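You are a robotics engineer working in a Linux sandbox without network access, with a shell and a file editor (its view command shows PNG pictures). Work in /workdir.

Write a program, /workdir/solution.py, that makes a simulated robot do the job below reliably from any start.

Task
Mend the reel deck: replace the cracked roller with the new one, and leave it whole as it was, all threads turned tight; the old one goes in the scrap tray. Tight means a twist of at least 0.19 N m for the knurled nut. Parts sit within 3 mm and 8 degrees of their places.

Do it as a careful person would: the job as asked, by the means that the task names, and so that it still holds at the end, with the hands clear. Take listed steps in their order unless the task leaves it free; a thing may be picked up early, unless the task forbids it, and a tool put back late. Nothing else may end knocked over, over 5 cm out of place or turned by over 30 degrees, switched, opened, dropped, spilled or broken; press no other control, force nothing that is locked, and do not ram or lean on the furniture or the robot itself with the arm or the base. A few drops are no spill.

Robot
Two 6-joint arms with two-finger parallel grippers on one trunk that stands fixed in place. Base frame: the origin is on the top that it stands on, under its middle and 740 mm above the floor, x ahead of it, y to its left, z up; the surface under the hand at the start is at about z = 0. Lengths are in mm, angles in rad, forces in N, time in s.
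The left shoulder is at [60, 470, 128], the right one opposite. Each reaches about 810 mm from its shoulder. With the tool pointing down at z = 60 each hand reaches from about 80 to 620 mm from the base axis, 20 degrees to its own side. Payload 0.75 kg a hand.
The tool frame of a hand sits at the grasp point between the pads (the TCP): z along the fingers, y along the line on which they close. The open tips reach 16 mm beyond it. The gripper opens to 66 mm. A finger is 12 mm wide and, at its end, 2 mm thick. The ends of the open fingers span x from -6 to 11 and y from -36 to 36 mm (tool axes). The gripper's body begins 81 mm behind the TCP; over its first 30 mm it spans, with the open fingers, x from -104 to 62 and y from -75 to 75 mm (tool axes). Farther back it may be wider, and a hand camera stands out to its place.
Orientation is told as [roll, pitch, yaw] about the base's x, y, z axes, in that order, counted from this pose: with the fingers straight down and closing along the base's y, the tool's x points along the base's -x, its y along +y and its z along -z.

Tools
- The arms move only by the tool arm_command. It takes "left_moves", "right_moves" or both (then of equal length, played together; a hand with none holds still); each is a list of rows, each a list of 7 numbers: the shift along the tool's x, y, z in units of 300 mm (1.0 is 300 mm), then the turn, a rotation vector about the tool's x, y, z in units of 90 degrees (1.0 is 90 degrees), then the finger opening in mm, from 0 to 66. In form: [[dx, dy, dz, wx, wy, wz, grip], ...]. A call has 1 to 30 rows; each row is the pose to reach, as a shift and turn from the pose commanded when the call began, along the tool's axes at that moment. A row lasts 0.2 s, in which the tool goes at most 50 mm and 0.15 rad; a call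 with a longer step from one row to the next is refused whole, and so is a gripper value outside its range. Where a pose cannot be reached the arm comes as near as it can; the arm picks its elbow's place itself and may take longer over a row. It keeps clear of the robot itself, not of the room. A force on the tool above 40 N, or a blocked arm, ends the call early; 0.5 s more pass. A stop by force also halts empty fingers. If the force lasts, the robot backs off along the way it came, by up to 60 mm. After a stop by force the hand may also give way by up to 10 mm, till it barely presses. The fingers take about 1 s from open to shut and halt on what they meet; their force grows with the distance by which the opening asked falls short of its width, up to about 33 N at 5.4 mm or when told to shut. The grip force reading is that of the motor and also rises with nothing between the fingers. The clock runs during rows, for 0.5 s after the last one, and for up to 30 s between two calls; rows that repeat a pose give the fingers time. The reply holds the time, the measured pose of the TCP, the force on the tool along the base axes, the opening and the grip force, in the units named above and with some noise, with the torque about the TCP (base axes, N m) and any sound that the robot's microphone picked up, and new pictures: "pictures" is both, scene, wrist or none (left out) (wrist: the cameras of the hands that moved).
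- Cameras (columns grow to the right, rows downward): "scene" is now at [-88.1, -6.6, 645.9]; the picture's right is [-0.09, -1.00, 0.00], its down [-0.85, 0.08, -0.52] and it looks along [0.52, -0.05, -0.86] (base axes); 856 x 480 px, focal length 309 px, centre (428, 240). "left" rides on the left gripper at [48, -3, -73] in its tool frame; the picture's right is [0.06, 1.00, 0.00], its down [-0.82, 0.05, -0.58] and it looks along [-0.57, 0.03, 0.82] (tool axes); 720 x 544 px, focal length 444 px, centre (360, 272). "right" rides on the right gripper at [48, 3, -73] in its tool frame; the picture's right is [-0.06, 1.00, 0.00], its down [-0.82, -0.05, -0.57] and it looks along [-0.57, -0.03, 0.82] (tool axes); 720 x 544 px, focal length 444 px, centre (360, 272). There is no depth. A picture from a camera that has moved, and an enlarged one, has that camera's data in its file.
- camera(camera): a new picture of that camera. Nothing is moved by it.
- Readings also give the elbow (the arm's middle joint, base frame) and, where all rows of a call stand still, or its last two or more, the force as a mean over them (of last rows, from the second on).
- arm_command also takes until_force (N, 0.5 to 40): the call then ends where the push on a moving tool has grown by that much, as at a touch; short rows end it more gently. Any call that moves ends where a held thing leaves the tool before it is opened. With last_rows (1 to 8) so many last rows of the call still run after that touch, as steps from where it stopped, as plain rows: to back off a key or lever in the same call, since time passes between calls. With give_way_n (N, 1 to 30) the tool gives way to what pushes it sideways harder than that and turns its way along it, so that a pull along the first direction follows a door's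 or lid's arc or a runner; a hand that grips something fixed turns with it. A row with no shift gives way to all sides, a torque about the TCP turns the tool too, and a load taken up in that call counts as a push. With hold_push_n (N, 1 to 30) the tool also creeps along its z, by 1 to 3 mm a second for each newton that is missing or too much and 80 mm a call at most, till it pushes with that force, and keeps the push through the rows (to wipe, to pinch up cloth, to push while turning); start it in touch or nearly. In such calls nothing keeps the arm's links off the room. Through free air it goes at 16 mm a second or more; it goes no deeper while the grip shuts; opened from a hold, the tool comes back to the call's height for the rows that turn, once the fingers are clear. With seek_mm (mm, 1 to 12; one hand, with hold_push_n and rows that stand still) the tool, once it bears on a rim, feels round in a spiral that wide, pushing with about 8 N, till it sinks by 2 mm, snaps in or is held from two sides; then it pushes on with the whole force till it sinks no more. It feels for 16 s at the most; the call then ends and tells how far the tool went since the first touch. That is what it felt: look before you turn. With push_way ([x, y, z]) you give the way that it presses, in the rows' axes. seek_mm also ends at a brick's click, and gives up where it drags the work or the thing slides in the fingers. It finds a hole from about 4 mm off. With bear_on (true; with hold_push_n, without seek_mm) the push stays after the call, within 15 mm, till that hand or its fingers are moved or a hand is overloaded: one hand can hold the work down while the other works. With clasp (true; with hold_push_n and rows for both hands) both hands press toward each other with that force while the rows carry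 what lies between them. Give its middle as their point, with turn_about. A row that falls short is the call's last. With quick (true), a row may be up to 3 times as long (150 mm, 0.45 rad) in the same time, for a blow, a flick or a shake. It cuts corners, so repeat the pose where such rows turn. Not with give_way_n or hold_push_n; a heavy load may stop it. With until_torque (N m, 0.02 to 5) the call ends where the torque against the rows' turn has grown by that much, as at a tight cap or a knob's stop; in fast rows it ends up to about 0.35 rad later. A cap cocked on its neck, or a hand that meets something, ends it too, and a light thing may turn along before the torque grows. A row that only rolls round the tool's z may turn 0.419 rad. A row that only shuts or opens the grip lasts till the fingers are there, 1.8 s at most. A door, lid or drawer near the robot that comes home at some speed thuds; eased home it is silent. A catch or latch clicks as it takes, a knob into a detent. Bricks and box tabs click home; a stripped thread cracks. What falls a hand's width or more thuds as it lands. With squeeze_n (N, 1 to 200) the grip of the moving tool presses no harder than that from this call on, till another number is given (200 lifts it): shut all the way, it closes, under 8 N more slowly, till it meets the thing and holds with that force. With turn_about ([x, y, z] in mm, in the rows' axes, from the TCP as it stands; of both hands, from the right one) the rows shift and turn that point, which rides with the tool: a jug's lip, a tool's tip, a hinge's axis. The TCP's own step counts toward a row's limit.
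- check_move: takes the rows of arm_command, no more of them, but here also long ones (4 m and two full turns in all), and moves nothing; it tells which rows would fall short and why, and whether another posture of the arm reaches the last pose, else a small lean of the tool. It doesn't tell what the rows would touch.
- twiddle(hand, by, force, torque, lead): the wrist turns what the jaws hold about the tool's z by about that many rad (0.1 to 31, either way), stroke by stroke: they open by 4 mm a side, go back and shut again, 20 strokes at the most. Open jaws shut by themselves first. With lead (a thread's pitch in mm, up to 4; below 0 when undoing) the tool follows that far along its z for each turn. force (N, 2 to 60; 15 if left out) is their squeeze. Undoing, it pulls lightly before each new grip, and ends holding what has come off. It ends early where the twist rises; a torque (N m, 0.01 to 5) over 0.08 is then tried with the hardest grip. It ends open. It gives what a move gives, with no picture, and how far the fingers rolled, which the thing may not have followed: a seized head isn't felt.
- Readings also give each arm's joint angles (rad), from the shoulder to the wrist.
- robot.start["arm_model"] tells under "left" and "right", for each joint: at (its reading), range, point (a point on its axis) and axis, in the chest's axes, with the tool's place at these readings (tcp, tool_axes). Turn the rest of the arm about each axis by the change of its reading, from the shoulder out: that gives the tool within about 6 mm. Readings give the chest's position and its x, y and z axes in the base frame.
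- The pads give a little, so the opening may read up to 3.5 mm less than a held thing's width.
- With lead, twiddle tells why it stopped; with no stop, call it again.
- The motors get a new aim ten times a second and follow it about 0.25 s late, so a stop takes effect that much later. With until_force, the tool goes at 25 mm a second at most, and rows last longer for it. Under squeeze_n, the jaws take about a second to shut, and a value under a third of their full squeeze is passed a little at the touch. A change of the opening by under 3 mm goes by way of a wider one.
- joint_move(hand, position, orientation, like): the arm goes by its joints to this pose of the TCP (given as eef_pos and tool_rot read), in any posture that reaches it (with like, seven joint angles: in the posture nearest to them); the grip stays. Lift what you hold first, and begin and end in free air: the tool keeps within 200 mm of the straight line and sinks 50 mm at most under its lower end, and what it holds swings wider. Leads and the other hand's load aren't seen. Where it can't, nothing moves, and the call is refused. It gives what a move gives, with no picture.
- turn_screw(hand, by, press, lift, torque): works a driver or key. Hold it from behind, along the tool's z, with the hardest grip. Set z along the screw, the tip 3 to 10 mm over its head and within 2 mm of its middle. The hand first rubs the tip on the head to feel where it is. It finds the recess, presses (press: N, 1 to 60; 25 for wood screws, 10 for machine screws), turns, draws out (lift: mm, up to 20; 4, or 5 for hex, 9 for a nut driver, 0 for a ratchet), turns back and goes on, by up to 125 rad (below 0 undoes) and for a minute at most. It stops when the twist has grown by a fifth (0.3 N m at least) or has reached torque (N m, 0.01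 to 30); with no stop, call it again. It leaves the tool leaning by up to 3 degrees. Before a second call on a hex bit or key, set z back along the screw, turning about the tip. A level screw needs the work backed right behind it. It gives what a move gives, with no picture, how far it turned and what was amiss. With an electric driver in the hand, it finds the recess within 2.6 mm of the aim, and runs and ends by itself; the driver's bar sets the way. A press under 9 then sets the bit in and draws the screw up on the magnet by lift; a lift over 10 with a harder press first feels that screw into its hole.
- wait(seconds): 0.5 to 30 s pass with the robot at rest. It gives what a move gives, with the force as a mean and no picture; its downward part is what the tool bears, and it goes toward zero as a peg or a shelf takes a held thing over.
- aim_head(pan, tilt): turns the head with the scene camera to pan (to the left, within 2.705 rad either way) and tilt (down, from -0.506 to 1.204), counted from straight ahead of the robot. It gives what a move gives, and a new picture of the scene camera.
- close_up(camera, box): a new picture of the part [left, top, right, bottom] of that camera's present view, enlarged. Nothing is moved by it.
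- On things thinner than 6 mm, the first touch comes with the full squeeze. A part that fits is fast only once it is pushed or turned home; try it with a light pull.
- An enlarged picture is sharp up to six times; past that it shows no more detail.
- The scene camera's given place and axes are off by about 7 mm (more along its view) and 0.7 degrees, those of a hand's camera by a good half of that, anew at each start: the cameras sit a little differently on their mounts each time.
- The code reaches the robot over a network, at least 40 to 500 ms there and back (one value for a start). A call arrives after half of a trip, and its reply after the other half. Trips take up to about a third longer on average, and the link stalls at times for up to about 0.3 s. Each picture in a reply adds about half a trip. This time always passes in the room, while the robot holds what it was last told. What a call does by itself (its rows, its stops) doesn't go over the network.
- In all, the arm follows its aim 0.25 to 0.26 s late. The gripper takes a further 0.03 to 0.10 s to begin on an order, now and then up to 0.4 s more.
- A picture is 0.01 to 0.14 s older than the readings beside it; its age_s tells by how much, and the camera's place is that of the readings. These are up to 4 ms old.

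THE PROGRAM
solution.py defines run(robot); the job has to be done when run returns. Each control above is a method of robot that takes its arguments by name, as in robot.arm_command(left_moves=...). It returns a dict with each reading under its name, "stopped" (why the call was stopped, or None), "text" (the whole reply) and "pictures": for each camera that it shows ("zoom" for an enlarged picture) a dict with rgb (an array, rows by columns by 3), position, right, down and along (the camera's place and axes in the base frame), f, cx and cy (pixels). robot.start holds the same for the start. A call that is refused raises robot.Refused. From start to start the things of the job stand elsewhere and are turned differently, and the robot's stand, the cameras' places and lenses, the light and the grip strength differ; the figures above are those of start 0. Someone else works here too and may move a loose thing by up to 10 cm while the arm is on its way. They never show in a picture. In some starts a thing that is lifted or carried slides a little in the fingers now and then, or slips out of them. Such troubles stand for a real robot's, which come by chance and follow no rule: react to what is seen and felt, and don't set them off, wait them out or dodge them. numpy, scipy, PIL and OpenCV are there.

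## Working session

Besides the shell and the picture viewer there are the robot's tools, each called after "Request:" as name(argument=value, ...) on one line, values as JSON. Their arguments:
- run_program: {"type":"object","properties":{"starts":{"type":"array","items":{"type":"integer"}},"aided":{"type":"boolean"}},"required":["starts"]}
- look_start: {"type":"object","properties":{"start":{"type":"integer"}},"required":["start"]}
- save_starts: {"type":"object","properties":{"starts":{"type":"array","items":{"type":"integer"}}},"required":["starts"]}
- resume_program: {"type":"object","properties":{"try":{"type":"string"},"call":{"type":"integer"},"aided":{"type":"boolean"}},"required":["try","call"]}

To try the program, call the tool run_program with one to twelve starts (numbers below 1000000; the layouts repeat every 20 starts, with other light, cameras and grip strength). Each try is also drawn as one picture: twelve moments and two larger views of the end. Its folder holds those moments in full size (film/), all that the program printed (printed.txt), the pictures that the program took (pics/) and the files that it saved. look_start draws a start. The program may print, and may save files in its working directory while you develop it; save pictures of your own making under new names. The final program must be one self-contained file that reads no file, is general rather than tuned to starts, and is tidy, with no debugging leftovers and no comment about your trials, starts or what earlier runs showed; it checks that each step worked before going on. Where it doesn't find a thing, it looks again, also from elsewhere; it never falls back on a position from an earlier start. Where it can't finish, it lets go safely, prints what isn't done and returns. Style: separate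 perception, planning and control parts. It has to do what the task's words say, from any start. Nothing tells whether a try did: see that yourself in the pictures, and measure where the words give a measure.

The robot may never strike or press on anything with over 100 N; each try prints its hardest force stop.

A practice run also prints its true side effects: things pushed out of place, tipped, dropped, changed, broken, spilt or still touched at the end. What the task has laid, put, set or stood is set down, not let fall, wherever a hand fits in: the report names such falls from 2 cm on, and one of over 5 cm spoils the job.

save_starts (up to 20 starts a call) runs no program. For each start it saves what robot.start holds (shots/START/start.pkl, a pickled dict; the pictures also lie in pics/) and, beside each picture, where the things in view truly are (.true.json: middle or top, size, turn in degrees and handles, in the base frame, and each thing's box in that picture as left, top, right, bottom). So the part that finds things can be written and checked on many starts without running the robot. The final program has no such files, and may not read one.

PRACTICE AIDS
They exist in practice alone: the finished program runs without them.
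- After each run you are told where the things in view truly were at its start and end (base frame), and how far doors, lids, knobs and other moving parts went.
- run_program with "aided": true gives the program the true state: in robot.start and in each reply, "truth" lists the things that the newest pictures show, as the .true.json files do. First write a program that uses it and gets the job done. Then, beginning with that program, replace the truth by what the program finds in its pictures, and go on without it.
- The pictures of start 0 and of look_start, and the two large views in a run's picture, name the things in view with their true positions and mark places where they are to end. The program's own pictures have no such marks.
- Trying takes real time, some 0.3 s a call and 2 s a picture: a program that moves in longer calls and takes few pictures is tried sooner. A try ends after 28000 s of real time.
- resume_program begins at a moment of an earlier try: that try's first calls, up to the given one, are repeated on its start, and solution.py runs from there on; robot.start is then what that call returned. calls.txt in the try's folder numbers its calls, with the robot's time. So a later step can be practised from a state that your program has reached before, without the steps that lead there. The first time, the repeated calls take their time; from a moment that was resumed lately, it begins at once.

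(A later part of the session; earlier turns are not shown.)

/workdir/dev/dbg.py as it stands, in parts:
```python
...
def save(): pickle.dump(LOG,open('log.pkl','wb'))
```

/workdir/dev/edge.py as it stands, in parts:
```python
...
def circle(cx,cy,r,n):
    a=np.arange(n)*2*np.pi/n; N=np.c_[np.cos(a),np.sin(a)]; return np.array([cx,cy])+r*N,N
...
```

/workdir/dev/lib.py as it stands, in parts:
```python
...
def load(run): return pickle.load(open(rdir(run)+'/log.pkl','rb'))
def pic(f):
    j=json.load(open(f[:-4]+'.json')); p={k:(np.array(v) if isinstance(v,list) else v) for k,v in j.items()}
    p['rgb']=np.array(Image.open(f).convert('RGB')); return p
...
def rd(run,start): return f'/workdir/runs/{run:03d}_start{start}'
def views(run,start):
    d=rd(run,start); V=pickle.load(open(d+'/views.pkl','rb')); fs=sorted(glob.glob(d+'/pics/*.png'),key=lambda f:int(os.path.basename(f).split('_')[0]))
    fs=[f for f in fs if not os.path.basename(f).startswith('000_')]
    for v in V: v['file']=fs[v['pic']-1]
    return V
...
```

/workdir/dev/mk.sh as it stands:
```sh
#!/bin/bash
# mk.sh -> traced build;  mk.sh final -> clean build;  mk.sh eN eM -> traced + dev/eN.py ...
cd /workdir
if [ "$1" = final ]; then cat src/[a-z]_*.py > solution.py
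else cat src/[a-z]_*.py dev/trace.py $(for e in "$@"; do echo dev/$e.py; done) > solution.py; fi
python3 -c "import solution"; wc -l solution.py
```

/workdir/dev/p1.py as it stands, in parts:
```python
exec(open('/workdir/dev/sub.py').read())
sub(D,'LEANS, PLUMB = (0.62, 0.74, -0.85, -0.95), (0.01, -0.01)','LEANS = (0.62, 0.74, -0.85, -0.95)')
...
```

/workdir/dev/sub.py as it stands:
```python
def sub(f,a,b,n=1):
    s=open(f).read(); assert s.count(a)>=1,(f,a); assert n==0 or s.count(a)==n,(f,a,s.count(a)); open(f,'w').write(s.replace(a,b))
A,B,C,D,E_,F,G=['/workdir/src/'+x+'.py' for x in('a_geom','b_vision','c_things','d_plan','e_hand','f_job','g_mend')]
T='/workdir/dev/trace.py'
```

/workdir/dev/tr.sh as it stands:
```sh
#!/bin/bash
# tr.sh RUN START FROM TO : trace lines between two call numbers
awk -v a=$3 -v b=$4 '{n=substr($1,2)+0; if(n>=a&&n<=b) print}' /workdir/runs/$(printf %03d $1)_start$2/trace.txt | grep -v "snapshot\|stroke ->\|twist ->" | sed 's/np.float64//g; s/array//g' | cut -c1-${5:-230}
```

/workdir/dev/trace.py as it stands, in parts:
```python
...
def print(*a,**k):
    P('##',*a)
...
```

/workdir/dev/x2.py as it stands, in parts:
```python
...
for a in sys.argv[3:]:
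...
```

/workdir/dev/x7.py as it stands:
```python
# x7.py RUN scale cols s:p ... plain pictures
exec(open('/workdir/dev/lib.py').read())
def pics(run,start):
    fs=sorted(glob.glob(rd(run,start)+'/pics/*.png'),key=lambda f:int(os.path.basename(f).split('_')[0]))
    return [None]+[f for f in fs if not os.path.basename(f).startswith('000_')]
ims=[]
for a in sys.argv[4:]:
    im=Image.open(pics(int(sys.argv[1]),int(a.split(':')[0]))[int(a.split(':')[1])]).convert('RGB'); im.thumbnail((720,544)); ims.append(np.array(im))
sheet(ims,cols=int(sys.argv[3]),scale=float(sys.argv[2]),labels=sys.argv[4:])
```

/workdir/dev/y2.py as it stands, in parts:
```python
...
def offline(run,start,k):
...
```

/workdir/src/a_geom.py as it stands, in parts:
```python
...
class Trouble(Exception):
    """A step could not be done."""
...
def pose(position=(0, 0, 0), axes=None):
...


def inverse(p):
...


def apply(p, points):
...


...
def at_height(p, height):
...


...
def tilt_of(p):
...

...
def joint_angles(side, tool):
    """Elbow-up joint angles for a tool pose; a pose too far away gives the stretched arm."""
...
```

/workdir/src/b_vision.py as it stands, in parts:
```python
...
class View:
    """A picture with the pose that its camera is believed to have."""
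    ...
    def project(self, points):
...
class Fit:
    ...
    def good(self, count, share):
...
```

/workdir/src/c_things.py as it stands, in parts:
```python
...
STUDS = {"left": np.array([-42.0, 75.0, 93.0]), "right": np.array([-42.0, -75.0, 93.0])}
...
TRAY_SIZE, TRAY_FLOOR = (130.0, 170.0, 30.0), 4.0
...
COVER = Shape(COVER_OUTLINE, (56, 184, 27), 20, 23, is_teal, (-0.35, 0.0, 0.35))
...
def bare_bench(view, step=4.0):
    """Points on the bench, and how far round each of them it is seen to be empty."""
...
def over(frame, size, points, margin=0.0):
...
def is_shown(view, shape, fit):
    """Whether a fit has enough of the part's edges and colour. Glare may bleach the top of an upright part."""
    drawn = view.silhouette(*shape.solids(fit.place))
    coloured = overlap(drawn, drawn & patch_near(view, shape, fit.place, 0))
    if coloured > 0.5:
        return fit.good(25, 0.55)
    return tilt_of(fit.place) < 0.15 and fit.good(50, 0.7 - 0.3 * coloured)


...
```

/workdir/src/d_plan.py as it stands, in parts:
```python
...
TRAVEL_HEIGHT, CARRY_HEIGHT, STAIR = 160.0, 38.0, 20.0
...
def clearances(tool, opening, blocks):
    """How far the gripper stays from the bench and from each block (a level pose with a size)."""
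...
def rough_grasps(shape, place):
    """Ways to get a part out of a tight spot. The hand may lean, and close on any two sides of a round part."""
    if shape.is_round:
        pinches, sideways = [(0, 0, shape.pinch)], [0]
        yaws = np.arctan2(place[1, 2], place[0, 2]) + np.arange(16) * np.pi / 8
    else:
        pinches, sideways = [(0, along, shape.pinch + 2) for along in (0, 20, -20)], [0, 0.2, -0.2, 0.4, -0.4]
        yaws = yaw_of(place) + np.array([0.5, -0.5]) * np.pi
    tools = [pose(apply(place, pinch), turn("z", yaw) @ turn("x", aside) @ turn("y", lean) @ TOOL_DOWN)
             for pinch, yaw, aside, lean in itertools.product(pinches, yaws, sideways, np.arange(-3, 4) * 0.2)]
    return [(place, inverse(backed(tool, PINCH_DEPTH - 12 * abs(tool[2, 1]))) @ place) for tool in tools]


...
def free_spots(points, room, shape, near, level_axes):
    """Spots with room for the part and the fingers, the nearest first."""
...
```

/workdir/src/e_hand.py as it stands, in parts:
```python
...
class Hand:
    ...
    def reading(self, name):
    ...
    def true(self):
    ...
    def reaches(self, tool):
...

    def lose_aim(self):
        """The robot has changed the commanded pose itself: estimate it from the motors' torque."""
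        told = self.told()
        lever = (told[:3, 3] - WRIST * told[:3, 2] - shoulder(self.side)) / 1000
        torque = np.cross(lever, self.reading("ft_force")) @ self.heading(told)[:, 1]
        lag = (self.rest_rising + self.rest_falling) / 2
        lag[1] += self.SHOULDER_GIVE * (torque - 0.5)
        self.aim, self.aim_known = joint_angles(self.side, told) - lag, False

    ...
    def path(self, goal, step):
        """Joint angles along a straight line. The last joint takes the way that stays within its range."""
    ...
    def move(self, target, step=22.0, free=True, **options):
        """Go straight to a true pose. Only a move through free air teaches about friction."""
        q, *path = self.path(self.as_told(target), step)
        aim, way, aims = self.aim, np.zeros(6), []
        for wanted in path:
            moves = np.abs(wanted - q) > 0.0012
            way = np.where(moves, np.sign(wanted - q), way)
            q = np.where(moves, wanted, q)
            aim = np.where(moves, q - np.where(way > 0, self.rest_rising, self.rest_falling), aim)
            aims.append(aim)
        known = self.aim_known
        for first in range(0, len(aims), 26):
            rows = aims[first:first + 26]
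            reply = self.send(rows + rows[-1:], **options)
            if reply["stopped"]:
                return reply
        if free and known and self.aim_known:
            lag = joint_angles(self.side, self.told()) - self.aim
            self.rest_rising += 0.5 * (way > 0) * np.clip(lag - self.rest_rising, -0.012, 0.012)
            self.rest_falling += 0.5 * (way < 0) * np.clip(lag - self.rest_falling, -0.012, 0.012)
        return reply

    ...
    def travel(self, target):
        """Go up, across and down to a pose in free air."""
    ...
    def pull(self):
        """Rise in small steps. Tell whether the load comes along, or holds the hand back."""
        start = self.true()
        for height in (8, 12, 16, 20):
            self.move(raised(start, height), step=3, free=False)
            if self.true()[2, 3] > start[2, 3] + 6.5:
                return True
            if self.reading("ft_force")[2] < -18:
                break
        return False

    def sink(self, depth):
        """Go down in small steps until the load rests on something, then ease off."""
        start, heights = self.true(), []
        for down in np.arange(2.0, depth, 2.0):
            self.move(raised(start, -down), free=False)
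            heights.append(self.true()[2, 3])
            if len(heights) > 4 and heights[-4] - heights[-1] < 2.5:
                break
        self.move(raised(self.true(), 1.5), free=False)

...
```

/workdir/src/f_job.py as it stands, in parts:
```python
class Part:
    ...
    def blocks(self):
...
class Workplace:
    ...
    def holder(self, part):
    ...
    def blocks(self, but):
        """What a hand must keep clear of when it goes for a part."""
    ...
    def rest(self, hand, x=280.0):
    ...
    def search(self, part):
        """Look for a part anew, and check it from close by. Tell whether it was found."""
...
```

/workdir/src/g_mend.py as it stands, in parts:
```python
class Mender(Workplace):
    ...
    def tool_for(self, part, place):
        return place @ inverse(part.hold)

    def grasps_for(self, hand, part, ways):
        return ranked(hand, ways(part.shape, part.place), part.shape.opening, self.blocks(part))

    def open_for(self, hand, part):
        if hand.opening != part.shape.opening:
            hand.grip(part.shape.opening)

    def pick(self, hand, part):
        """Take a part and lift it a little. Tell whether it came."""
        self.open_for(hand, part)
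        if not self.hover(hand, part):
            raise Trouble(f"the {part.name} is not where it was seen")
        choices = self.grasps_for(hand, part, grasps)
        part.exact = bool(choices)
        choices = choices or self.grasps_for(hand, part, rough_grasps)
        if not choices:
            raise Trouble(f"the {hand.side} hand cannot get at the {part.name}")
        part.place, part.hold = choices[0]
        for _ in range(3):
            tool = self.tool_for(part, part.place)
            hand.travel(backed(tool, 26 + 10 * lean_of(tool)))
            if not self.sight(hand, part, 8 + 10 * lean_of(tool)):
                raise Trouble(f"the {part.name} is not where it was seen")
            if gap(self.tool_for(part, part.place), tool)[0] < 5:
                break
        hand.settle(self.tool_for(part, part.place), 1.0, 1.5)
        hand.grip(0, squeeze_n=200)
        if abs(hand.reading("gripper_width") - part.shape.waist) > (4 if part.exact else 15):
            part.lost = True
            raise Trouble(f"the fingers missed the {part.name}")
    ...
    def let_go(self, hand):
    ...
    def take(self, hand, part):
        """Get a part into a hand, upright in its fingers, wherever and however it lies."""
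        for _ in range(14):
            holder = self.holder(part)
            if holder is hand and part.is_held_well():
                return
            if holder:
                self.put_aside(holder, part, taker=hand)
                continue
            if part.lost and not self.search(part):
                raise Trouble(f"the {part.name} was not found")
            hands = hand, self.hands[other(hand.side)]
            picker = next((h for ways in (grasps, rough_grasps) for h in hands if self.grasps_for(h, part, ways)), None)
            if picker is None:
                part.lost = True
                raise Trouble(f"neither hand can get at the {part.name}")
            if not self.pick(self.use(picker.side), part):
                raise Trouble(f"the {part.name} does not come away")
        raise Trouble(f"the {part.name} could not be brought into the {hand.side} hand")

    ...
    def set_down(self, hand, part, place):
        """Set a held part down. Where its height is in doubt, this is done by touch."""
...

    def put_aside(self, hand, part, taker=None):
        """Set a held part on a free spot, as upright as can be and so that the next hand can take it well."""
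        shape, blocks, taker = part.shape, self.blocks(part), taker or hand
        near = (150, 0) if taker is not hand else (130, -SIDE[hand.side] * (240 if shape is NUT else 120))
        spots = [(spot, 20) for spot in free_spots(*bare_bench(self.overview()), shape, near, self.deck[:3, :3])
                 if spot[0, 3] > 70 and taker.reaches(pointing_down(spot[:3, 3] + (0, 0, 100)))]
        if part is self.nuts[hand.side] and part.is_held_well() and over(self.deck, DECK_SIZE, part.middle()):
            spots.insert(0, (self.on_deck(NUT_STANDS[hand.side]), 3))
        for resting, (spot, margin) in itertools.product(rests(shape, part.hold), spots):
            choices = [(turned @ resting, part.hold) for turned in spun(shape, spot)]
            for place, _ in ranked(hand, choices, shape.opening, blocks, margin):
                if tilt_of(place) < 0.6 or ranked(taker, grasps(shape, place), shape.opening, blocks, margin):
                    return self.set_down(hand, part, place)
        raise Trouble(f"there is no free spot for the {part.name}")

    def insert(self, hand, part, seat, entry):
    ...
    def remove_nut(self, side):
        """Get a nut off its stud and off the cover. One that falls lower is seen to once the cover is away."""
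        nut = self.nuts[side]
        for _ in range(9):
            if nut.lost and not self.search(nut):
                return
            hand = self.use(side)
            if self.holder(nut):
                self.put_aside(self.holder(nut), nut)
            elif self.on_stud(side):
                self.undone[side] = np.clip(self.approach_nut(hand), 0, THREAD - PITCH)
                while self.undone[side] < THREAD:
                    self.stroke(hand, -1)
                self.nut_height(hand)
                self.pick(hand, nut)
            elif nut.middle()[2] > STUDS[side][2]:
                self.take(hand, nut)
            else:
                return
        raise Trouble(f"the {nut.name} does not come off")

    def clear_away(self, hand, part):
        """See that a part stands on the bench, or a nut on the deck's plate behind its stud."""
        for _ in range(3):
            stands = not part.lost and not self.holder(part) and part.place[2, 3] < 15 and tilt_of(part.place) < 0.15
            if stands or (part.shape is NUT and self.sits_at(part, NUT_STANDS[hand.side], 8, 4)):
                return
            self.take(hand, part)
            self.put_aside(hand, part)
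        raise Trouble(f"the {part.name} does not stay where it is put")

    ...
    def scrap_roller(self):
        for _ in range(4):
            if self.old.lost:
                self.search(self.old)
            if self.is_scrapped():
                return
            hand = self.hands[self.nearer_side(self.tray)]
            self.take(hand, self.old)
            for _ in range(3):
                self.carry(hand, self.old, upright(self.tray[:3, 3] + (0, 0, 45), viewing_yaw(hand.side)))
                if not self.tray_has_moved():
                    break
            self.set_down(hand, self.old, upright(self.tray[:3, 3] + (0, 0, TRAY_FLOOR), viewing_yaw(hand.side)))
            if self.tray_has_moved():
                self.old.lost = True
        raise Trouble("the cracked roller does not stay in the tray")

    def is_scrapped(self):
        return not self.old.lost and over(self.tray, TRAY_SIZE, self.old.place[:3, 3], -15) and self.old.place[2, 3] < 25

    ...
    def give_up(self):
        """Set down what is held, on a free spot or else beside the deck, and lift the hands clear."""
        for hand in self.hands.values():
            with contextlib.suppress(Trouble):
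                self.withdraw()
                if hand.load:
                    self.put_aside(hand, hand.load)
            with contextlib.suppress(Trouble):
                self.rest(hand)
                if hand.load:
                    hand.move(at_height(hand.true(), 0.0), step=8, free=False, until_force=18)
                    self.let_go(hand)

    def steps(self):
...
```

```bash
cd /workdir && python3 - <<'EOF'
import pickle
L=pickle.load(open('runs/021_start23/log.pkl','rb'))
for n,name,kw,r in L[12:26]:
    if 'left_eef_pos' in r: print(n+228,name,len(kw.get('left_moves',[])),r['left_eef_pos'],r['left_tool_rot'],r['left_ft_force'],r['left_moment'],r['left_gripper_width'])
EOF
ls runs/021_start23 runs/021_start23/film; python3 dev/x7.py 21 0.8 2 23:5 23:7
```

```text
242 arm_command 2 [215.0, 78.0, 54.5] [0.368, 0.039, -1.571] [0.6, -1.2, 2.7] [-0.19, 0.11, -0.07] 37.4
244 arm_command 3 [226.1, 75.4, 34.3] [0.377, 0.031, -1.571] [-3.7, -0.1, 14.2] [0.41, 0.28, 0.18] 37.0
245 arm_command 2 [226.6, 74.9, 33.9] [0.379, 0.028, -1.573] [-3.8, -2.1, 22.8] [0.5, 0.44, 0.16] 36.9
246 arm_command 2 [226.7, 74.8, 33.8] [0.38, 0.024, -1.579] [-4.7, -4.9, 26.6] [0.5, 0.49, 0.2] 36.6
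247 arm_command 2 [226.8, 74.7, 33.9] [0.377, 0.023, -1.58] [-5.6, 3.8, 20.4] [-0.37, 0.28, -0.14] 36.4
248 arm_command 2 [227.0, 74.9, 33.9] [0.375, 0.024, -1.571] [-5.8, 5.1, 19.7] [-0.38, 0.19, -0.22] 36.6
249 arm_command 2 [227.2, 74.8, 34.3] [0.377, 0.024, -1.569] [-6.9, 1.5, 25.9] [-0.07, 0.5, 0.02] 36.9
250 arm_command 2 [227.3, 74.7, 34.3] [0.38, 0.024, -1.571] [-7.9, -0.2, 32.9] [0.43, 0.63, 0.32] 36.8
251 arm_command 2 [227.1, 74.6, 34.1] [0.379, 0.026, -1.576] [-7.5, 3.1, 35.9] [0.43, 0.49, 0.25] 36.1
252 arm_command 2 [228.0, 74.5, 34.6] [0.382, 0.026, -1.579] [-0.4, 1.5, 2.7] [-0.27, 0.18, -0.13] 38.9
253 joint_move 0 [226.9, 74.4, 33.7] [0.379, 0.026, -1.578] [-4.7, 8.1, 13.4] [-0.08, 0.29, -0.03] 35.7
254 arm_command 17 [229.6, 78.4, 157.5] [0.372, 0.032, -1.566] [0.7, 0.2, -7.0] [-0.3, -0.14, -0.08] 36.8
runs/021_start23:
calls.txt
film
film.png
log.pkl
pics
printed.txt
snaps.pkl
solution.py
trace.txt
views.pkl

runs/021_start23/film:
00_0s.png
01_23s.png
02_40s.png
03_67s.png
04_94s.png
05_119s.png
06_142s.png
07_180s.png
08_225s.png
09_281s.png
10_329s.png
11_405s.png
```

View /workdir/runs/021_start23/film.png

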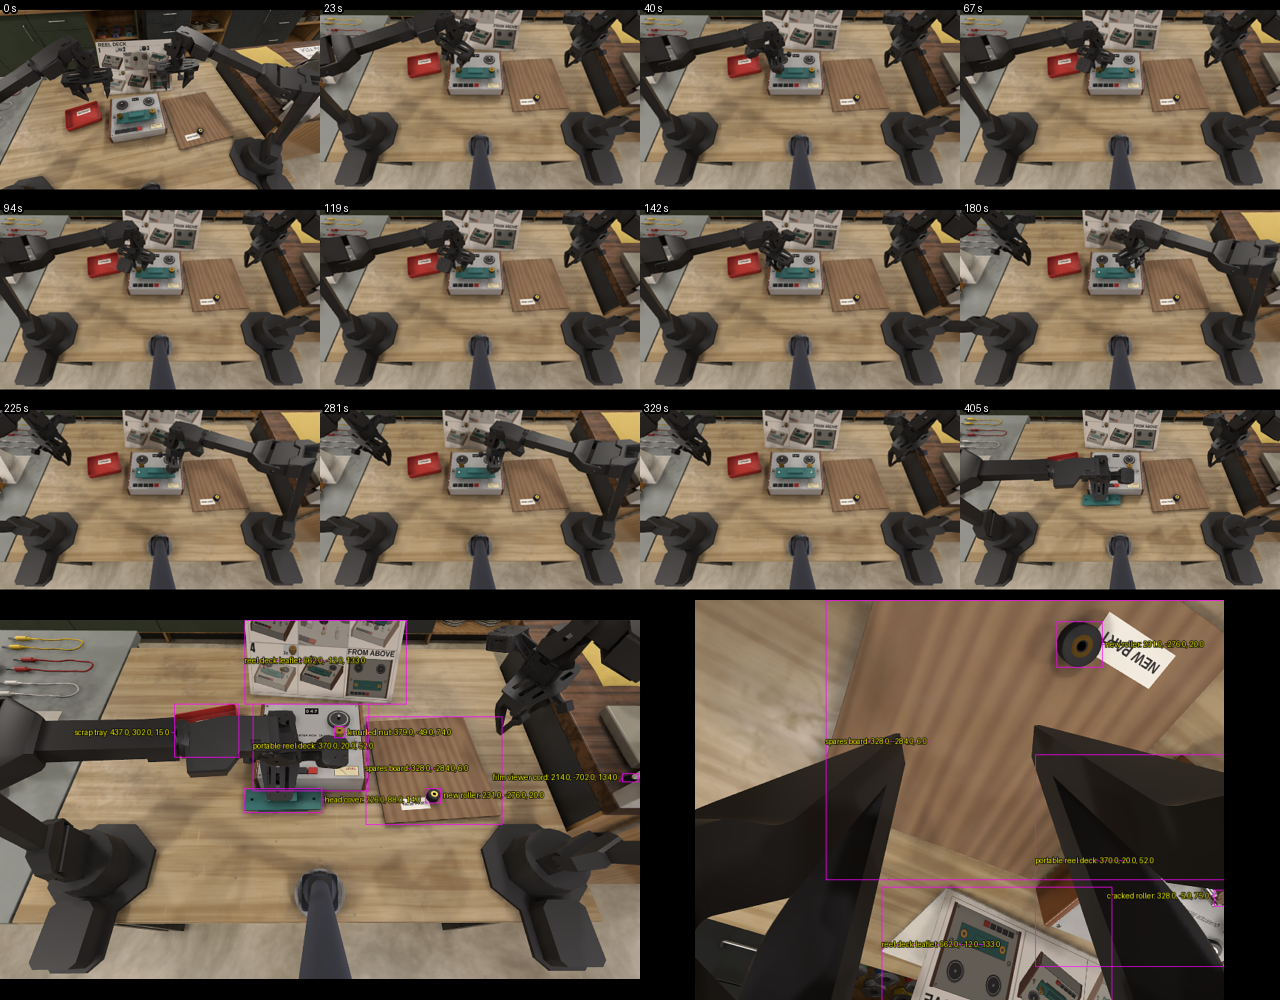

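```bash
cd /workdir && python3 - <<'EOF'
import pickle,glob,numpy as np
v=[]
for d in sorted(glob.glob('runs/01[78]_start*')):
    L=pickle.load(open(d+'/log.pkl','rb'))
    f=[]
    for n,name,kw,r in L:
        if name!='arm_command': continue
        s='left' if 'left_moves' in kw else 'right'
        if r[s+'_gripper_width']>33 and r[s+'_eef_pos'][2]>30 and not r['stopped']: f.append(r[s+'_ft_force'][2])
    print(d[5:],np.percentile(f,[0,1,50,90,99,100]).round(1))
EOF
```

```text
017_start0 [-9.6 -8.3  0.8  4.4  6.2  6.5]
017_start13 [-7.9 -7.7 -0.7  4.6  5.8  7.6]
017_start14 [-11.  -10.1  -0.4   6.1   7.4   9. ]
017_start15 [-8.2 -7.8 -0.7  4.8  6.   6.5]
017_start2 [-8.7 -8.1 -0.4  5.3  6.5 12.2]
017_start3 [-8.5 -8.1 -1.1  5.2  6.   6.6]
017_start4 [-9.9 -8.5 -1.   4.8  6.6  6.9]
017_start5 [-8.7 -8.1 -0.8  5.3  6.5 13.8]
017_start6 [-7.8 -7.3 -0.4  4.6  6.1  7.2]
017_start7 [-8.7 -8.6 -0.6  4.8  6.4  8.8]
017_start8 [-8.8 -8.4  0.2  5.6  6.8  6.9]
017_start9 [-8.3 -7.9 -0.9  4.8  5.7  6.1]
018_start20 [-8.4 -7.8 -0.6  5.3  6.3  9.3]
018_start21 [-8.9 -8.7 -0.5  4.8  6.6 12.9]
018_start22 [-9.3 -8.7 -0.4  5.2  6.4 12.8]
018_start23 [-8.4 -8.1 -1.3  4.6  5.9  6.3]
018_start24 [-9.8 -9.  -0.7  5.8  7.6 14. ]
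018_start25 [-8.6 -8.1 -1.   5.2  6.4 11.7]
018_start26 [-8.3 -7.4 -0.5  4.9  5.9  6.1]
018_start27 [-9.2 -8.5 -0.5  4.9  6.3  7.6]
018_start28 [-9.1 -8.9 -1.2  5.6  7.   7.2]
018_start29 [-8.1 -7.8 -0.8  5.2  6.3 14. ]
018_start30 [-8.4 -7.6 -0.4  5.   7.5 37.6]
018_start31 [-8.7 -8.2 -0.2  5.4  6.1 10.5]
```

```bash
cd /workdir && cat > dev/p2.py <<'EOF'
exec(open('/workdir/dev/sub.py').read())
sub(D,'[(0, along, shape.pinch + 2) for along in (0, 20, -20)], [0, 0.2, -0.2, 0.4, -0.4]','[(0, along, shape.pinch) for along in (0, 20, -20)], [0, 0.14, -0.14, 0.28, -0.28]')
sub(D,'PINCH_DEPTH - 12 * abs(tool[2, 1])','PINCH_DEPTH + 14 * abs(tool[2, 1])')
sub(E_,'''        start, heights = self.true(), []
''','''        start = self.true()
''')
sub(E_,'''            heights.append(self.true()[2, 3])
            if len(heights) > 4 and heights[-4] - heights[-1] < 2.5:
''','''            if self.presses():
''')
sub(E_,'if free and known and self.aim_known:','if free and known and self.aim_known and not self.presses():')
sub(E_,'''    def lose_aim(self):''','''    def presses(self):
        """Whether the hand pushes down harder than its joints' friction explains."""
        return self.reading("ft_force")[2] > 11.5

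    def lose_aim(self):''')
EOF
python3 dev/p2.py; dev/mk.sh eR; python3 dev/y2.py | sed -n 7,20p
```

```text
1815 solution.py
23 cover [-144.89   69.83    1.93] [227.47  91.05   1.93] axis [-0.01 -0.01  1.  ] -0.009601459547159541
   right grasps 0 0.0s 
   right rough_grasps 5 0.5s right yaw 1.56 lean 0.28 side -0.28 axis [ 0.01 -0.27 -0.96] room 16.0 [ 1.9  12.68]
     hover rough_grasps 55 right yaw 1.56 lean 0.00 side 0.00 axis [ 0.  0. -1.] room 72.9 [12.9  20.34]
   left grasps 0 0.0s 
   left rough_grasps 9 0.9s left yaw -1.58 lean 0.28 side 0.28 axis [-0.01  0.27 -0.96] room 16.0 [ 1.9  12.68]
     hover grasps 55 left yaw -1.58 lean 0.00 side 0.00 axis [ 0.  0. -1.] room 72.9 [12.73 20.06]
25 cover [-260.62   54.94   -0.08] [58.39 75.14 -0.08] axis [-0.05  0.    1.  ] -0.059666050996316
   right grasps 0 0.0s 
   right rough_grasps 1 0.4s right yaw 1.51 lean 0.24 side 0.14 axis [ 0.19  0.19 -0.96] room 14.3 [ 0.46 59.45]
   left grasps 0 0.0s 
   left rough_grasps 24 0.6s left yaw 1.51 lean 0.24 side 0.14 axis [ 0.19  0.19 -0.96] room 14.3 [20.42 60.55]
     hover rough_grasps 55 left yaw -1.63 lean 0.60 side 0.00 axis [-0.56  0.   -0.83] room 67.6 [28.38 90.1 ]
31 right nut [  9.62 -70.55  70.95] [ 328.01 -155.78   70.95] axis [ 0.1  -0.99 -0.07] -1.4649994351020421
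```

Request:
resume_program(try="018_start23", call=228, aided=true)

```text
start 23: the program ran to its end; ended at 464 s after 71 calls; force stops 0; side effects: none; picture: runs/022_start23/film.png
truly, at the start (base frame, mm): new roller middle [231.0, -276.0, 20.0], turned -26.0 degrees; head cover middle [328.0, 20.0, 94.0], turned -90.0 degrees; knurled nut middle [328.0, 95.0, 104.0], turned -90.0 degrees; knurled nut middle [328.0, -55.0, 104.0], turned -90.0 degrees; scrap tray inside top [437.0, 302.0, 4.0], turned -76.0 degrees; portable reel deck middle [370.0, 20.0, 52.0], turned -90.0 degrees; spares board middle [328.0, -284.0, 6.0], turned -86.0 degrees; scrap tray middle [437.0, 302.0, 15.0], turned -76.0 degrees; reel deck leaflet middle [662.0, -12.0, 133.0], turned -95.0 degrees
truly, at the end (base frame, mm): new roller middle [231.0, -276.0, 20.0], turned -26.0 degrees; head cover middle [127.0, -86.0, 14.0], turned -90.0 degrees; knurled nut middle [378.0, 88.0, 74.0], turned -30.0 degrees; knurled nut middle [379.0, -49.0, 74.0], turned 91.0 degrees; cracked roller middle [328.0, -5.0, 75.0], turned -90.0 degrees; scrap tray inside top [437.0, 302.0, 4.0], turned -76.0 degrees; spares board middle [328.0, -284.0, 6.0], turned -86.0 degrees; portable reel deck middle [370.0, 20.0, 52.0], turned -90.0 degrees; film viewer cord middle [214.0, -702.0, 134.0]
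```

Request:
resume_program(try="018_start24", call=234, aided=true)

```text
start 24: the program ran to its end; ended at 1713 s after 766 calls; force stops 0; side effects: none; picture: runs/023_start24/film.png
truly, at the start (base frame, mm): new roller middle [381.0, -307.0, 20.0], turned -8.0 degrees; head cover middle [328.0, 20.0, 94.0], turned -90.0 degrees; knurled nut middle [328.0, 95.0, 104.0], turned -90.0 degrees; knurled nut middle [328.0, -55.0, 104.0], turned -90.0 degrees; scrap tray inside top [326.0, 343.0, 4.0], turned -120.0 degrees; portable reel deck middle [370.0, 20.0, 52.0], turned -90.0 degrees; scrap tray middle [326.0, 343.0, 15.0], turned -120.0 degrees; spares board middle [376.0, -325.0, 6.0], turned -90.0 degrees; reel deck leaflet middle [656.0, -53.0, 133.0], turned -88.0 degrees
truly, at the end (base frame, mm): new roller middle [381.0, -307.0, 20.0], turned -8.0 degrees; head cover middle [138.0, 141.0, 14.0], turned -91.0 degrees; knurled nut middle [376.0, 88.0, 74.0], turned -28.0 degrees; knurled nut middle [377.0, -48.0, 74.0], turned 91.0 degrees; cracked roller middle [329.0, 93.0, 107.0], turned -88.0 degrees; scrap tray inside top [326.0, 343.0, 4.0], turned -120.0 degrees; scrap tray middle [326.0, 343.0, 15.0], turned -120.0 degrees; spares board middle [376.0, -325.0, 6.0], turned -90.0 degrees; film viewer cord middle [214.0, -702.0, 134.0]; portable reel deck middle [370.0, 20.0, 52.0], turned -90.0 degrees
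48 neither hand can get at the cracked roller; trying again
155 the cracked roller was not found; trying again
256 the cracked roller was not found; trying again
359 the cracked roller was not found; trying again
462 the cracked roller was not found; trying again
560 the cracked roller was not found; trying again
663 the cracked roller was not found; trying again
766 Stopped: the cracked roller was not found. Not done: put the cracked roller in the scrap tray.
```

Request:
resume_program(try="018_start25", call=205, aided=true)

```text
start 25: the program ran to its end; ended at 387 s after 34 calls; force stops 0; side effects: none; picture: runs/024_start25/film.png
truly, at the start (base frame, mm): new roller middle [227.0, -334.0, 20.0], turned -54.0 degrees; head cover middle [278.0, 20.0, 94.0], turned -90.0 degrees; knurled nut middle [278.0, 95.0, 104.0], turned -90.0 degrees; knurled nut middle [278.0, -55.0, 104.0], turned -90.0 degrees; scrap tray inside top [349.0, 305.0, 4.0], turned -85.0 degrees; portable reel deck middle [320.0, 20.0, 52.0], turned -90.0 degrees; reel deck leaflet middle [600.0, 144.0, 133.0], turned -86.0 degrees; spares board middle [296.0, -310.0, 6.0], turned -95.0 degrees; scrap tray middle [349.0, 305.0, 15.0], turned -85.0 degrees
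truly, at the end (base frame, mm): new roller middle [227.0, -334.0, 20.0], turned -54.0 degrees; head cover middle [304.0, 336.0, 37.0], turned -32.0 degrees; knurled nut middle [328.0, 87.0, 74.0], turned 152.0 degrees; knurled nut middle [327.0, -49.0, 74.0], turned 87.0 degrees; cracked roller middle [278.0, -5.0, 75.0], turned -90.0 degrees; scrap tray inside top [348.0, 306.0, 4.0], turned -85.0 degrees; scrap tray middle [348.0, 306.0, 15.0], turned -85.0 degrees; spares board middle [296.0, -310.0, 6.0], turned -95.0 degrees; film viewer plug middle [147.0, -635.0, 215.0], turned 90.0 degrees; portable reel deck middle [320.0, 20.0, 52.0], turned -90.0 degrees; reel deck leaflet middle [600.0, 144.0, 133.0], turned -86.0 degrees; film viewer take-up reel middle [262.0, -729.0, 260.0], turned to 0.0 degrees (shut 0.0, open 360.0); film viewer cord middle [164.0, -702.0, 134.0]
truly, parts that move: film viewer take-up reel turns from 0 (shut) to 360 (open) degrees: 0 at the start, 0 to 0 on the way, 0 at the end
20 there is no free spot for the cover; trying again
22 there is no free spot for the cover; trying again
23 there is no free spot for the cover; trying again
24 there is no free spot for the cover; trying again
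25 there is no free spot for the cover; trying again
26 there is no free spot for the cover; trying again
27 there is no free spot for the cover; trying again
34 Stopped: there is no free spot for the cover. Not done: take off the cover.
```

Request:
resume_program(try="018_start31", call=356, aided=true)

```text
start 31: the program ran to its end; ended at 899 s after 230 calls; force stops 0; side effects: none; picture: runs/025_start31/film.png
truly, at the start (base frame, mm): new roller middle [330.0, -298.0, 20.0], turned -54.0 degrees; head cover middle [278.0, -80.0, 94.0], turned -90.0 degrees; knurled nut middle [278.0, -5.0, 104.0], turned -90.0 degrees; knurled nut middle [278.0, -155.0, 104.0], turned -90.0 degrees; scrap tray inside top [321.0, 226.0, 4.0], turned -91.0 degrees; portable reel deck middle [320.0, -80.0, 52.0], turned -90.0 degrees; scrap tray middle [321.0, 226.0, 15.0], turned -91.0 degrees; spares board middle [305.0, -389.0, 6.0], turned -90.0 degrees; reel deck leaflet middle [611.0, -84.0, 133.0], turned -92.0 degrees
truly, at the end (base frame, mm): head cover middle [278.0, -79.0, 94.0], turned -90.0 degrees; knurled nut middle [328.0, -12.0, 74.0], turned -23.0 degrees; knurled nut middle [278.0, -155.0, 104.0], turned 135.0 degrees; cracked roller middle [322.0, 227.0, 13.0], turned -108.0 degrees; scrap tray inside top [321.0, 226.0, 4.0], turned -91.0 degrees; portable reel deck middle [320.0, -80.0, 52.0], turned -90.0 degrees; scrap tray middle [321.0, 226.0, 15.0], turned -91.0 degrees; spares board middle [305.0, -389.0, 6.0], turned -90.0 degrees; reel deck leaflet middle [611.0, -84.0, 133.0], turned -92.0 degrees
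```

```bash
cd /workdir && dev/tr.sh 24 25 0 2000 250 | head -24; dev/tr.sh 23 24 0 300 220
```

```text
[206 t0] take left cover
[206 t0]  search cover
[210 t336]   candidates -> [([ 57., 124., 5.])]
[213 t343]    look pic4 tcp [-259.22 126.21 90.6 ] Fz 6.3
[213 t343]   sight -> True 76/94 (4.3s) 76/94 (4.3s) cover at [-255.71 105.76 -0.56] tilt 0.5 | T [61.0, 124.0, 14.0] err [ 3.3 1.7 -1.1] yaw -94.0 tilt 0
[213 t343]  pick left cover
[216 t352]    look pic5 tcp [-252.8 127.96 85.6 ] Fz 5.4
[216 t352]   sight -> True 73/88 (4.5s) 73/88 (4.5s) cover at [-255.58 106.07 -0.18] tilt 0.4 | T [61.0, 124.0, 14.0] err [ 3.5 2.1 -0.7] yaw -94.0 tilt 0
[218 t358]    look pic6 tcp [-252.56 133.85 59.7 ] Fz 5.5
[218 t358]   sight -> True 71/85 cover at [-255.18 105.02 -0.33] tilt 0.6 | T [61.0, 124.0, 14.0] err [ 3.9 0.9 -0.8] yaw -94.0 tilt 0
[222 t364]   pull -> True Fz -9.6
[224 t366]   look pic7 tcp [-251.3 128.54 71.1 ] Fz -11.5 held None [-15.63 -0.15 35.57] [-11.4 0.4] w23.0 cover at [-252.47 106.65 39.02] tilt 0.9 | T [65.0, 127.0, 49.0] err [ 2.6 -0.5 3.5] yaw -94.0 tilt 10
[224 t366]  put_aside left cover
[225 t366] ## there is no free spot for the cover; trying again
[226 t370] take left cover
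[226 t370]  put_aside left cover
[227 t370] ## there is no free spot for the cover; trying again
[227 t370] take left cover
[227 t370]  put_aside left cover
[228 t370] ## there is no free spot for the cover; trying again
[228 t370] take left cover
[228 t370]  put_aside left cover
[229 t370] ## there is no free spot for the cover; trying again
[229 t370] take left cover
[235 t0] search cracked roller
[240 t389]  candidates -> [([340., 87., 93.]), ([364., 92., 63.])]
[243 t396]   look pic5 tcp [-34.02 74.24 167.34] Fz -6.3 deck 120/121 d[ 1. 0.46 -0.48] 0.44deg
[243 t396]  sight -> False 36/103 91/105 cracked roller at [-34.45 74.36 93. ] tilt 0.0 | T [329.0, 93.0, 107.0] err [ 6.5 1.4 -5. ] yaw -88.0 tilt 17
[245 t399]   look pic6 tcp [ -9.98 79.43 137.19] Fz 4.2 deck 75/85 d[ 0.09 -0.44 -0.86] 0.08deg
[245 t399]  sight -> False 70/105 70/105 cracked roller at [-10.8 79.51 62.6 ] tilt 0.0 | T [329.0, 93.0, 107.0] err [ 30.2 6.5 -35.4] yaw -88.0 tilt 17
[252 t408]  candidates -> [([340., 87., 93.]), ([364., 92., 63.]), ([ 225., -449., 5.])]
[256 t418]   look pic11 tcp [-34.38 75.59 172.14] Fz -5.8 deck 124/127 d[-0.23 0.29 0.85] 0.09deg
[256 t418]  sight -> False 39/103 89/104 cracked roller at [-33.94 74.42 93. ] tilt 0.0 | T [329.0, 93.0, 107.0] err [ 7.1 1.4 -5. ] yaw -88.0 tilt 17
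[258 t421]   look pic12 tcp [-10.72 78.96 137.71] Fz 4.2 deck 83/89 d[ 0.38 -0.35 -0.63] 0.13deg
[258 t421]  sight -> False 74/105 74/105 cracked roller at [-10.25 79.58 62.6 ] tilt 0.0 | T [329.0, 93.0, 107.0] err [ 30.7 6.6 -35.4] yaw -88.0 tilt 17
[266 t434]  candidates -> [([340., 87., 93.]), ([364., 92., 63.])]
[269 t444]   look pic16 tcp [-34.24 74.48 168.83] Fz -5.6 deck 119/121 d[-0.45 0.74 0.82] 0.08deg
[269 t444]  sight -> False 42/103 91/105 cracked roller at [-34.45 74.36 93. ] tilt 0.0 | T [329.0, 93.0, 107.0] err [ 6.5 1.4 -5. ] yaw -88.0 tilt 17
[271 t447]   look pic17 tcp [-10.12 78.12 135.89] Fz 5.4 deck 77/87 d[ 0.35 -0.79 -0.85] 0.07deg
[271 t447]  sight -> False 71/105 71/105 cracked roller at [-10.8 79.51 62.6 ] tilt 0.0 | T [329.0, 93.0, 107.0] err [ 30.2 6.5 -35.4] yaw -88.0 tilt 17
[274 t451]  candidates -> []
[279 t455]  candidates -> [([271., 128., 5.]), ([263., 151., 63.])]
[282 t461]   look pic22 tcp [-103.84 116.62 107.52] Fz 5.1 deck 71/83 d[-0.45 1.58 1.83] 0.65deg
[282 t461]  sight -> True 22/102 69/90 cracked roller at [-90.46 136.13 14.06] tilt 87.4 | T [329.0, 93.0, 107.0] err [-49.5 54.1 -92.5] yaw -88.0 tilt 17
[282 t461] take left cracked roller
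[282 t461] ## neither hand can get at the cracked roller; trying again
[283 t466] search cracked roller
[289 t470]  candidates -> [([340., 87., 93.]), ([364., 92., 63.]), ([436., 494., 5.])]
[291 t477]   look pic27 tcp [-33.87 72.03 168.25] Fz -5.1 deck 119/121 d[ 0.35 -1.05 -0.97] 0.75deg
[291 t477]  sight -> False 40/102 78/104 cracked roller at [-34.14 74.27 93. ] tilt 0.0 | T [329.0, 93.0, 107.0] err [ 6.9 1.3 -5. ] yaw -88.0 tilt 17
[293 t480]   look pic28 tcp [-10.13 79.8 137.12] Fz 4.7 deck 76/88 d[ 0.01 -0.55 -0.82] 0.15deg
[293 t480]  sight -> False 71/105 71/105 cracked roller at [-10.46 79.41 62.6 ] tilt 0.0 | T [329.0, 93.0, 107.0] err [ 30.5 6.4 -35.4] yaw -88.0 tilt 17
[300 t489]  candidates -> [([341., 87., 93.]), ([365., 91., 63.]), ([ 224., -451., 5.])]
```

```bash
cd /workdir && python3 dev/x2.py 23 3 24:5 24:6 24:22; python3 - <<'EOF'
exec(open('/workdir/dev/lib.py').read())
for v in views(23,24):
    if v['pic'] in (5,6) and v['fn']=='fit_anyhow': print(v['place'][:3,3],tilt_of(v['place']))
EOF
```

```text
24:5 91 105 share 0.33 overlap 0.28 tint [[-0.64, -0.13, 0.22], [-0.17, -0.09, 0.01], [-0.14, 0.03, 0.24]] ref [ 4.75 -0.22  0.58]
24:6 70 105 share 0.12 overlap 0.12 tint [[-0.45, 0.05, 0.35], [-0.08, -0.06, 0.01], [0.17, 0.47, 0.56]] ref [ 4.72 -0.22  0.58]
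24:22 69 90 share 0.87 overlap 0.51 tint [[-0.64, -0.37, -0.2], [-0.23, -0.18, -0.1], [0.03, 0.22, 0.28]] ref [ 4.7  -0.22  0.57]
[332.27  88.06  97.73] 0.3117186415197607
[391.65  73.17  44.35] 0.014269262471049982
```

View /workdir/view/a.png

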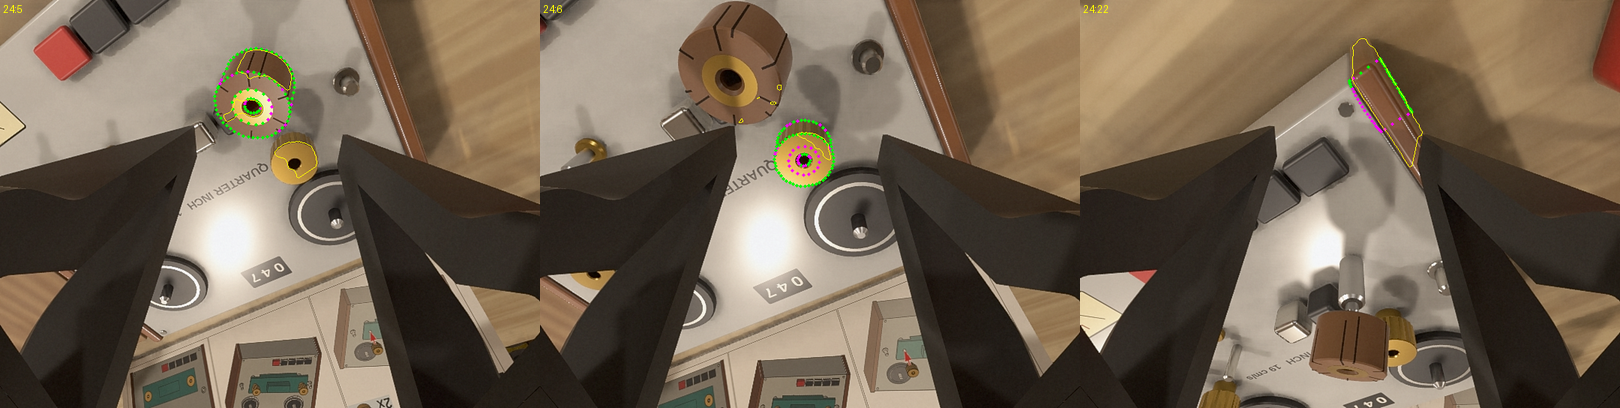

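```bash
cd /workdir && cat > dev/y3.py <<'EOF'
exec(open('/workdir/dev/y2.py').read().split("if __name__")[0])
m=offline(24,25,1); part=m.cover; h=m.hands['left']
fs=sorted(glob.glob(rd(24,25)+'/pics/*.png'),key=lambda f:int(os.path.basename(f).split('_')[0])); print([os.path.basename(f) for f in fs])
v=View(pic(fs[-1])); v.camera=m.scene_error@v.told
pts,room=bare_bench(v)
sp=free_spots(pts,room,COVER,(130,120),m.deck[:3,:3]); print(len(sp),[s[:2,3] for s in sp])
for s in sp:
    tool=s@inverse(part.hold); print(s[:2,3],h.reaches(tool),joint_angles('left',tool),np.sort(clearances(tool,37,m.blocks(part)))[:3])
im=v.rgb.copy()
for p in pts[room>33]: cv2.circle(im,tuple(v.project(p).round().astype(int)),1,(0,255,0),-1)
Image.fromarray(im).save('view/a.png')
EOF
python3 dev/y3.py
```

```text
['244_scene.png', '247_zoom.png', '248_zoom.png', '251_left.png', '255_left.png', '257_left.png', '263_left.png', '264_zoom.png', '267_zoom.png', '268_zoom.png', '269_zoom.png', '270_zoom.png', '271_zoom.png', '272_zoom.png', '273_zoom.png', '274_zoom.png']
27 [array([116., -96.]), array([ 100., -112.]), array([ 112., -132.]), array([  92., -144.]), array([ -4., 184.]), array([168., -24.]), array([ 112., -156.]), array([ -4., 208.]), array([  80., -164.]), array([ -4., 232.]), array([ 100., -176.]), array([  64., -180.]), array([  84., -192.]), array([ 112., -196.]), array([  40., -188.]), array([  64., -204.]), array([ 92., -88.]), array([  16., -192.]), array([  96., -212.]), array([  40., -212.]), array([  76., -224.]), array([   0., -208.]), array([  52., -232.]), array([  20., -224.]), array([ 108., -232.]), array([   0., -236.]), array([  -8., -184.])]
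[116. -96.] True [ 1.46  0.64  1.3   0.01  1.01 -0.11] [ 4.35 14.54 36.92]
[ 100. -112.] True [ 1.5   0.69  1.2   0.01  1.05 -0.07] [-11.65  14.54  46.9 ]
[ 112. -132.] True [ 1.48  0.77  1.05  0.01  1.12 -0.09] [ 0.35 14.54 40.63]
[  92. -144.] True [ 1.52  0.81  0.97  0.    1.16 -0.05] [ 4.42 14.54 52.43]
[ -4. 184.] True [ 1.86 -0.15  2.47 -0.11  0.63  0.38] [ 14.54  85.34 101.59]
[168. -24.] True [ 1.33  0.44  1.64  0.05  0.87 -0.26] [-5.44 -0.86 14.54]
[ 112. -156.] True [ 1.48  0.88  0.84  0.01  1.22 -0.08] [14.54 16.43 40.71]
[ -4. 208.] True [ 1.89 -0.22  2.55 -0.12  0.63  0.42] [ 14.54  77.72 109.34]
[  80. -164.] True [ 1.54  0.92  0.77 -0.    1.25 -0.02] [14.54 24.22 61.7 ]
[ -4. 232.] False [ 1.93 -0.3   2.62 -0.13  0.64  0.46] [ 14.54  53.97 133.34]
[ 100. -176.] True [ 1.51  1.    0.6   0.    1.34 -0.06] [14.54 36.42 47.23]
[  64. -180.] True [ 1.57  1.03  0.55 -0.01  1.36  0.01] [14.54 40.08 75.27]
[  84. -192.] False [ 1.53  1.16  0.3  -0.    1.48 -0.03] [14.54 52.22 58.71]
[ 112. -196.] False [ 1.49  1.16  0.3   0.01  1.48 -0.08] [14.54 40.86 56.42]
[  40. -188.] False [ 1.61  1.14  0.33 -0.02  1.47  0.04] [14.54 47.93 96.98]
[  64. -204.] False [ 1.57  1.16  0.3  -0.01  1.48  0.  ] [14.54 64.06 75.44]
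[ 92. -88.] True [ 1.51  0.6   1.36  0.    0.98 -0.05] [-19.51  14.54  52.11]
[  16. -192.] False [ 1.65  1.16  0.3  -0.02  1.49  0.08] [ 14.54  51.79 119.56]
[  96. -212.] False [ 1.52  1.16  0.3   0.    1.48 -0.05] [14.54 50.04 72.42]
[  40. -212.] False [ 1.61  1.16  0.3  -0.02  1.48  0.04] [14.54 71.89 97.16]
[  76. -224.] False [ 1.55  1.17  0.3  -0.    1.48 -0.01] [14.54 66.13 84.22]
[   0. -208.] False [ 1.67  1.16  0.3  -0.03  1.48  0.11] [ 14.54  67.6  120.74]
[  52. -232.] False [ 1.59  1.17  0.3  -0.01  1.47  0.02] [14.54 88.16 92.01]
[  20. -224.] False [ 1.64  1.17  0.3  -0.02  1.48  0.07] [ 14.54  83.81 105.74]
[ 108. -232.] False [ 1.5   1.17  0.3   0.01  1.47 -0.06] [14.54 46.66 92.42]
[   0. -236.] False [ 1.67  1.17  0.3  -0.03  1.47  0.1 ] [14.54 94.95 95.6 ]
[  -8. -184.] False [ 1.69  1.14  0.34 -0.03  1.47  0.13] [ 14.54  43.6  142.53]
```

View /workdir/view/a.png

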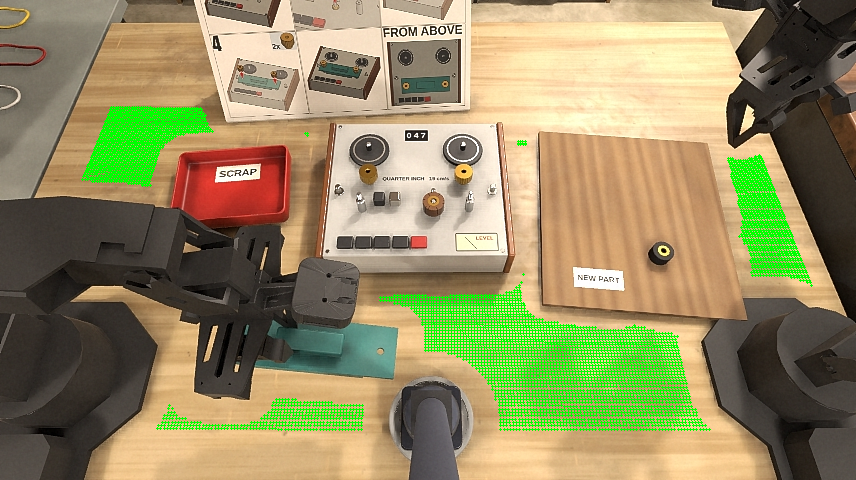

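```bash
cd /workdir && cat > dev/p3.py <<'EOF'
exec(open('/workdir/dev/sub.py').read())
sub(C,'return tilt_of(fit.place) < 0.15 and fit.good(50, 0.7 - 0.3 * coloured)','return tilt_of(fit.place) < 0.45 and fit.good(50, 0.7 - 0.3 * coloured)')
sub(G,'''    def put_aside(self, hand, part, taker=None):
        """Set a held part on a free spot, as upright as can be and so that the next hand can take it well."""
        shape, blocks, taker = part.shape, self.blocks(part), taker or hand
''','''    def free_place(self, hand, part, taker):
        """A free place for a held part, as upright as can be and so that the next hand can take it well."""
        shape, blocks = part.shape, self.blocks(part)
''')
sub(G,'''                    return self.set_down(hand, part, place)
        raise Trouble(f"there is no free spot for the {part.name}")
''','''                    return place
        return None

    def put_aside(self, hand, part, taker):
        """Set a held part on a free place. Where the arm hides them all, it first moves over the deck."""
        place = self.free_place(hand, part, taker)
        if place is None:
            hand.travel(at_height(pose(apply(self.deck, STUDS[hand.side]), hand.true()[:3, :3]), TRAVEL_HEIGHT))
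            place = self.free_place(hand, part, taker)
        if place is None:
            raise Trouble(f"there is no free place for the {part.name}")
        self.set_down(hand, part, place)
''')
sub(G,'self.put_aside(holder, part, taker=hand)','self.put_aside(holder, part, hand)')
sub(G,'self.put_aside(self.holder(nut), nut)','self.put_aside(self.holder(nut), nut, hand)')
sub(G,'''            if part.lost and not self.search(part):
                raise Trouble(f"the {part.name} was not found")
''','''            self.find(part)
''')
sub(G,'''        for _ in range(3):
            stands = not part.lost and not self.holder(part) and part.place[2, 3] < 15 and tilt_of(part.place) < 0.15
''','''        for _ in range(3):
            self.find(part)
            stands = not self.holder(part) and part.place[2, 3] < 15 and tilt_of(part.place) < 0.15
''')
sub(G,'''            self.take(hand, part)
            self.put_aside(hand, part)
''','''            self.take(hand, part)
            self.put_aside(hand, part, hand)
''')
sub(G,'''            if self.old.lost:
                self.search(self.old)
''','''            self.find(self.old)
''')
sub(G,'return not self.old.lost and over(self.tray, TRAY_SIZE, self.old.place[:3, 3], -15) and self.old.place[2, 3] < 25',
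 '''place = self.old.place[:3, 3]
        return not self.holder(self.old) and over(self.tray, TRAY_SIZE, place, -15) and place[2] < 25''')
sub(G,'''on a free spot or else beside the deck, and''','''on a free place or else right where it is, and''')
sub(G,'''                    self.put_aside(hand, hand.load)
            with contextlib.suppress(Trouble):
                self.rest(hand)
                if hand.load:
                    hand.move(at_height(hand.true(), 0.0), step=8, free=False, until_force=18)
                    self.let_go(hand)
''','''                    self.put_aside(hand, hand.load, hand)
            with contextlib.suppress(Trouble):
                if hand.load:
                    hand.sink(hand.true()[2, 3])
                    self.let_go(hand)
                self.rest(hand)
''')
s=open(F).read().rstrip('\n')
open(F,'w').write(s+'''

    def find(self, part):
        if part.lost and not self.search(part):
            raise Trouble(f"the {part.name} was not found")
''')
EOF
python3 dev/p3.py; python3 dev/resm.py 18:24:6:5:5 24:25:1:3:3 ; dev/mk.sh eR; grep snapshot runs/024_start25/trace.txt | head -2; tail -5 runs/024_start25/calls.txt | cut -c1-150
```

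```text
018_start24 call 234
024_start25 call 226
1829 solution.py
[226 t370] snapshot 1 trouble call 226
[227 t370] snapshot 2 trouble call 227
235 375.8 s arm_command
236 383.7 s arm_command
237 384.7 s arm_command
238 385.6 s joint_move
239 387.4 s arm_command
```

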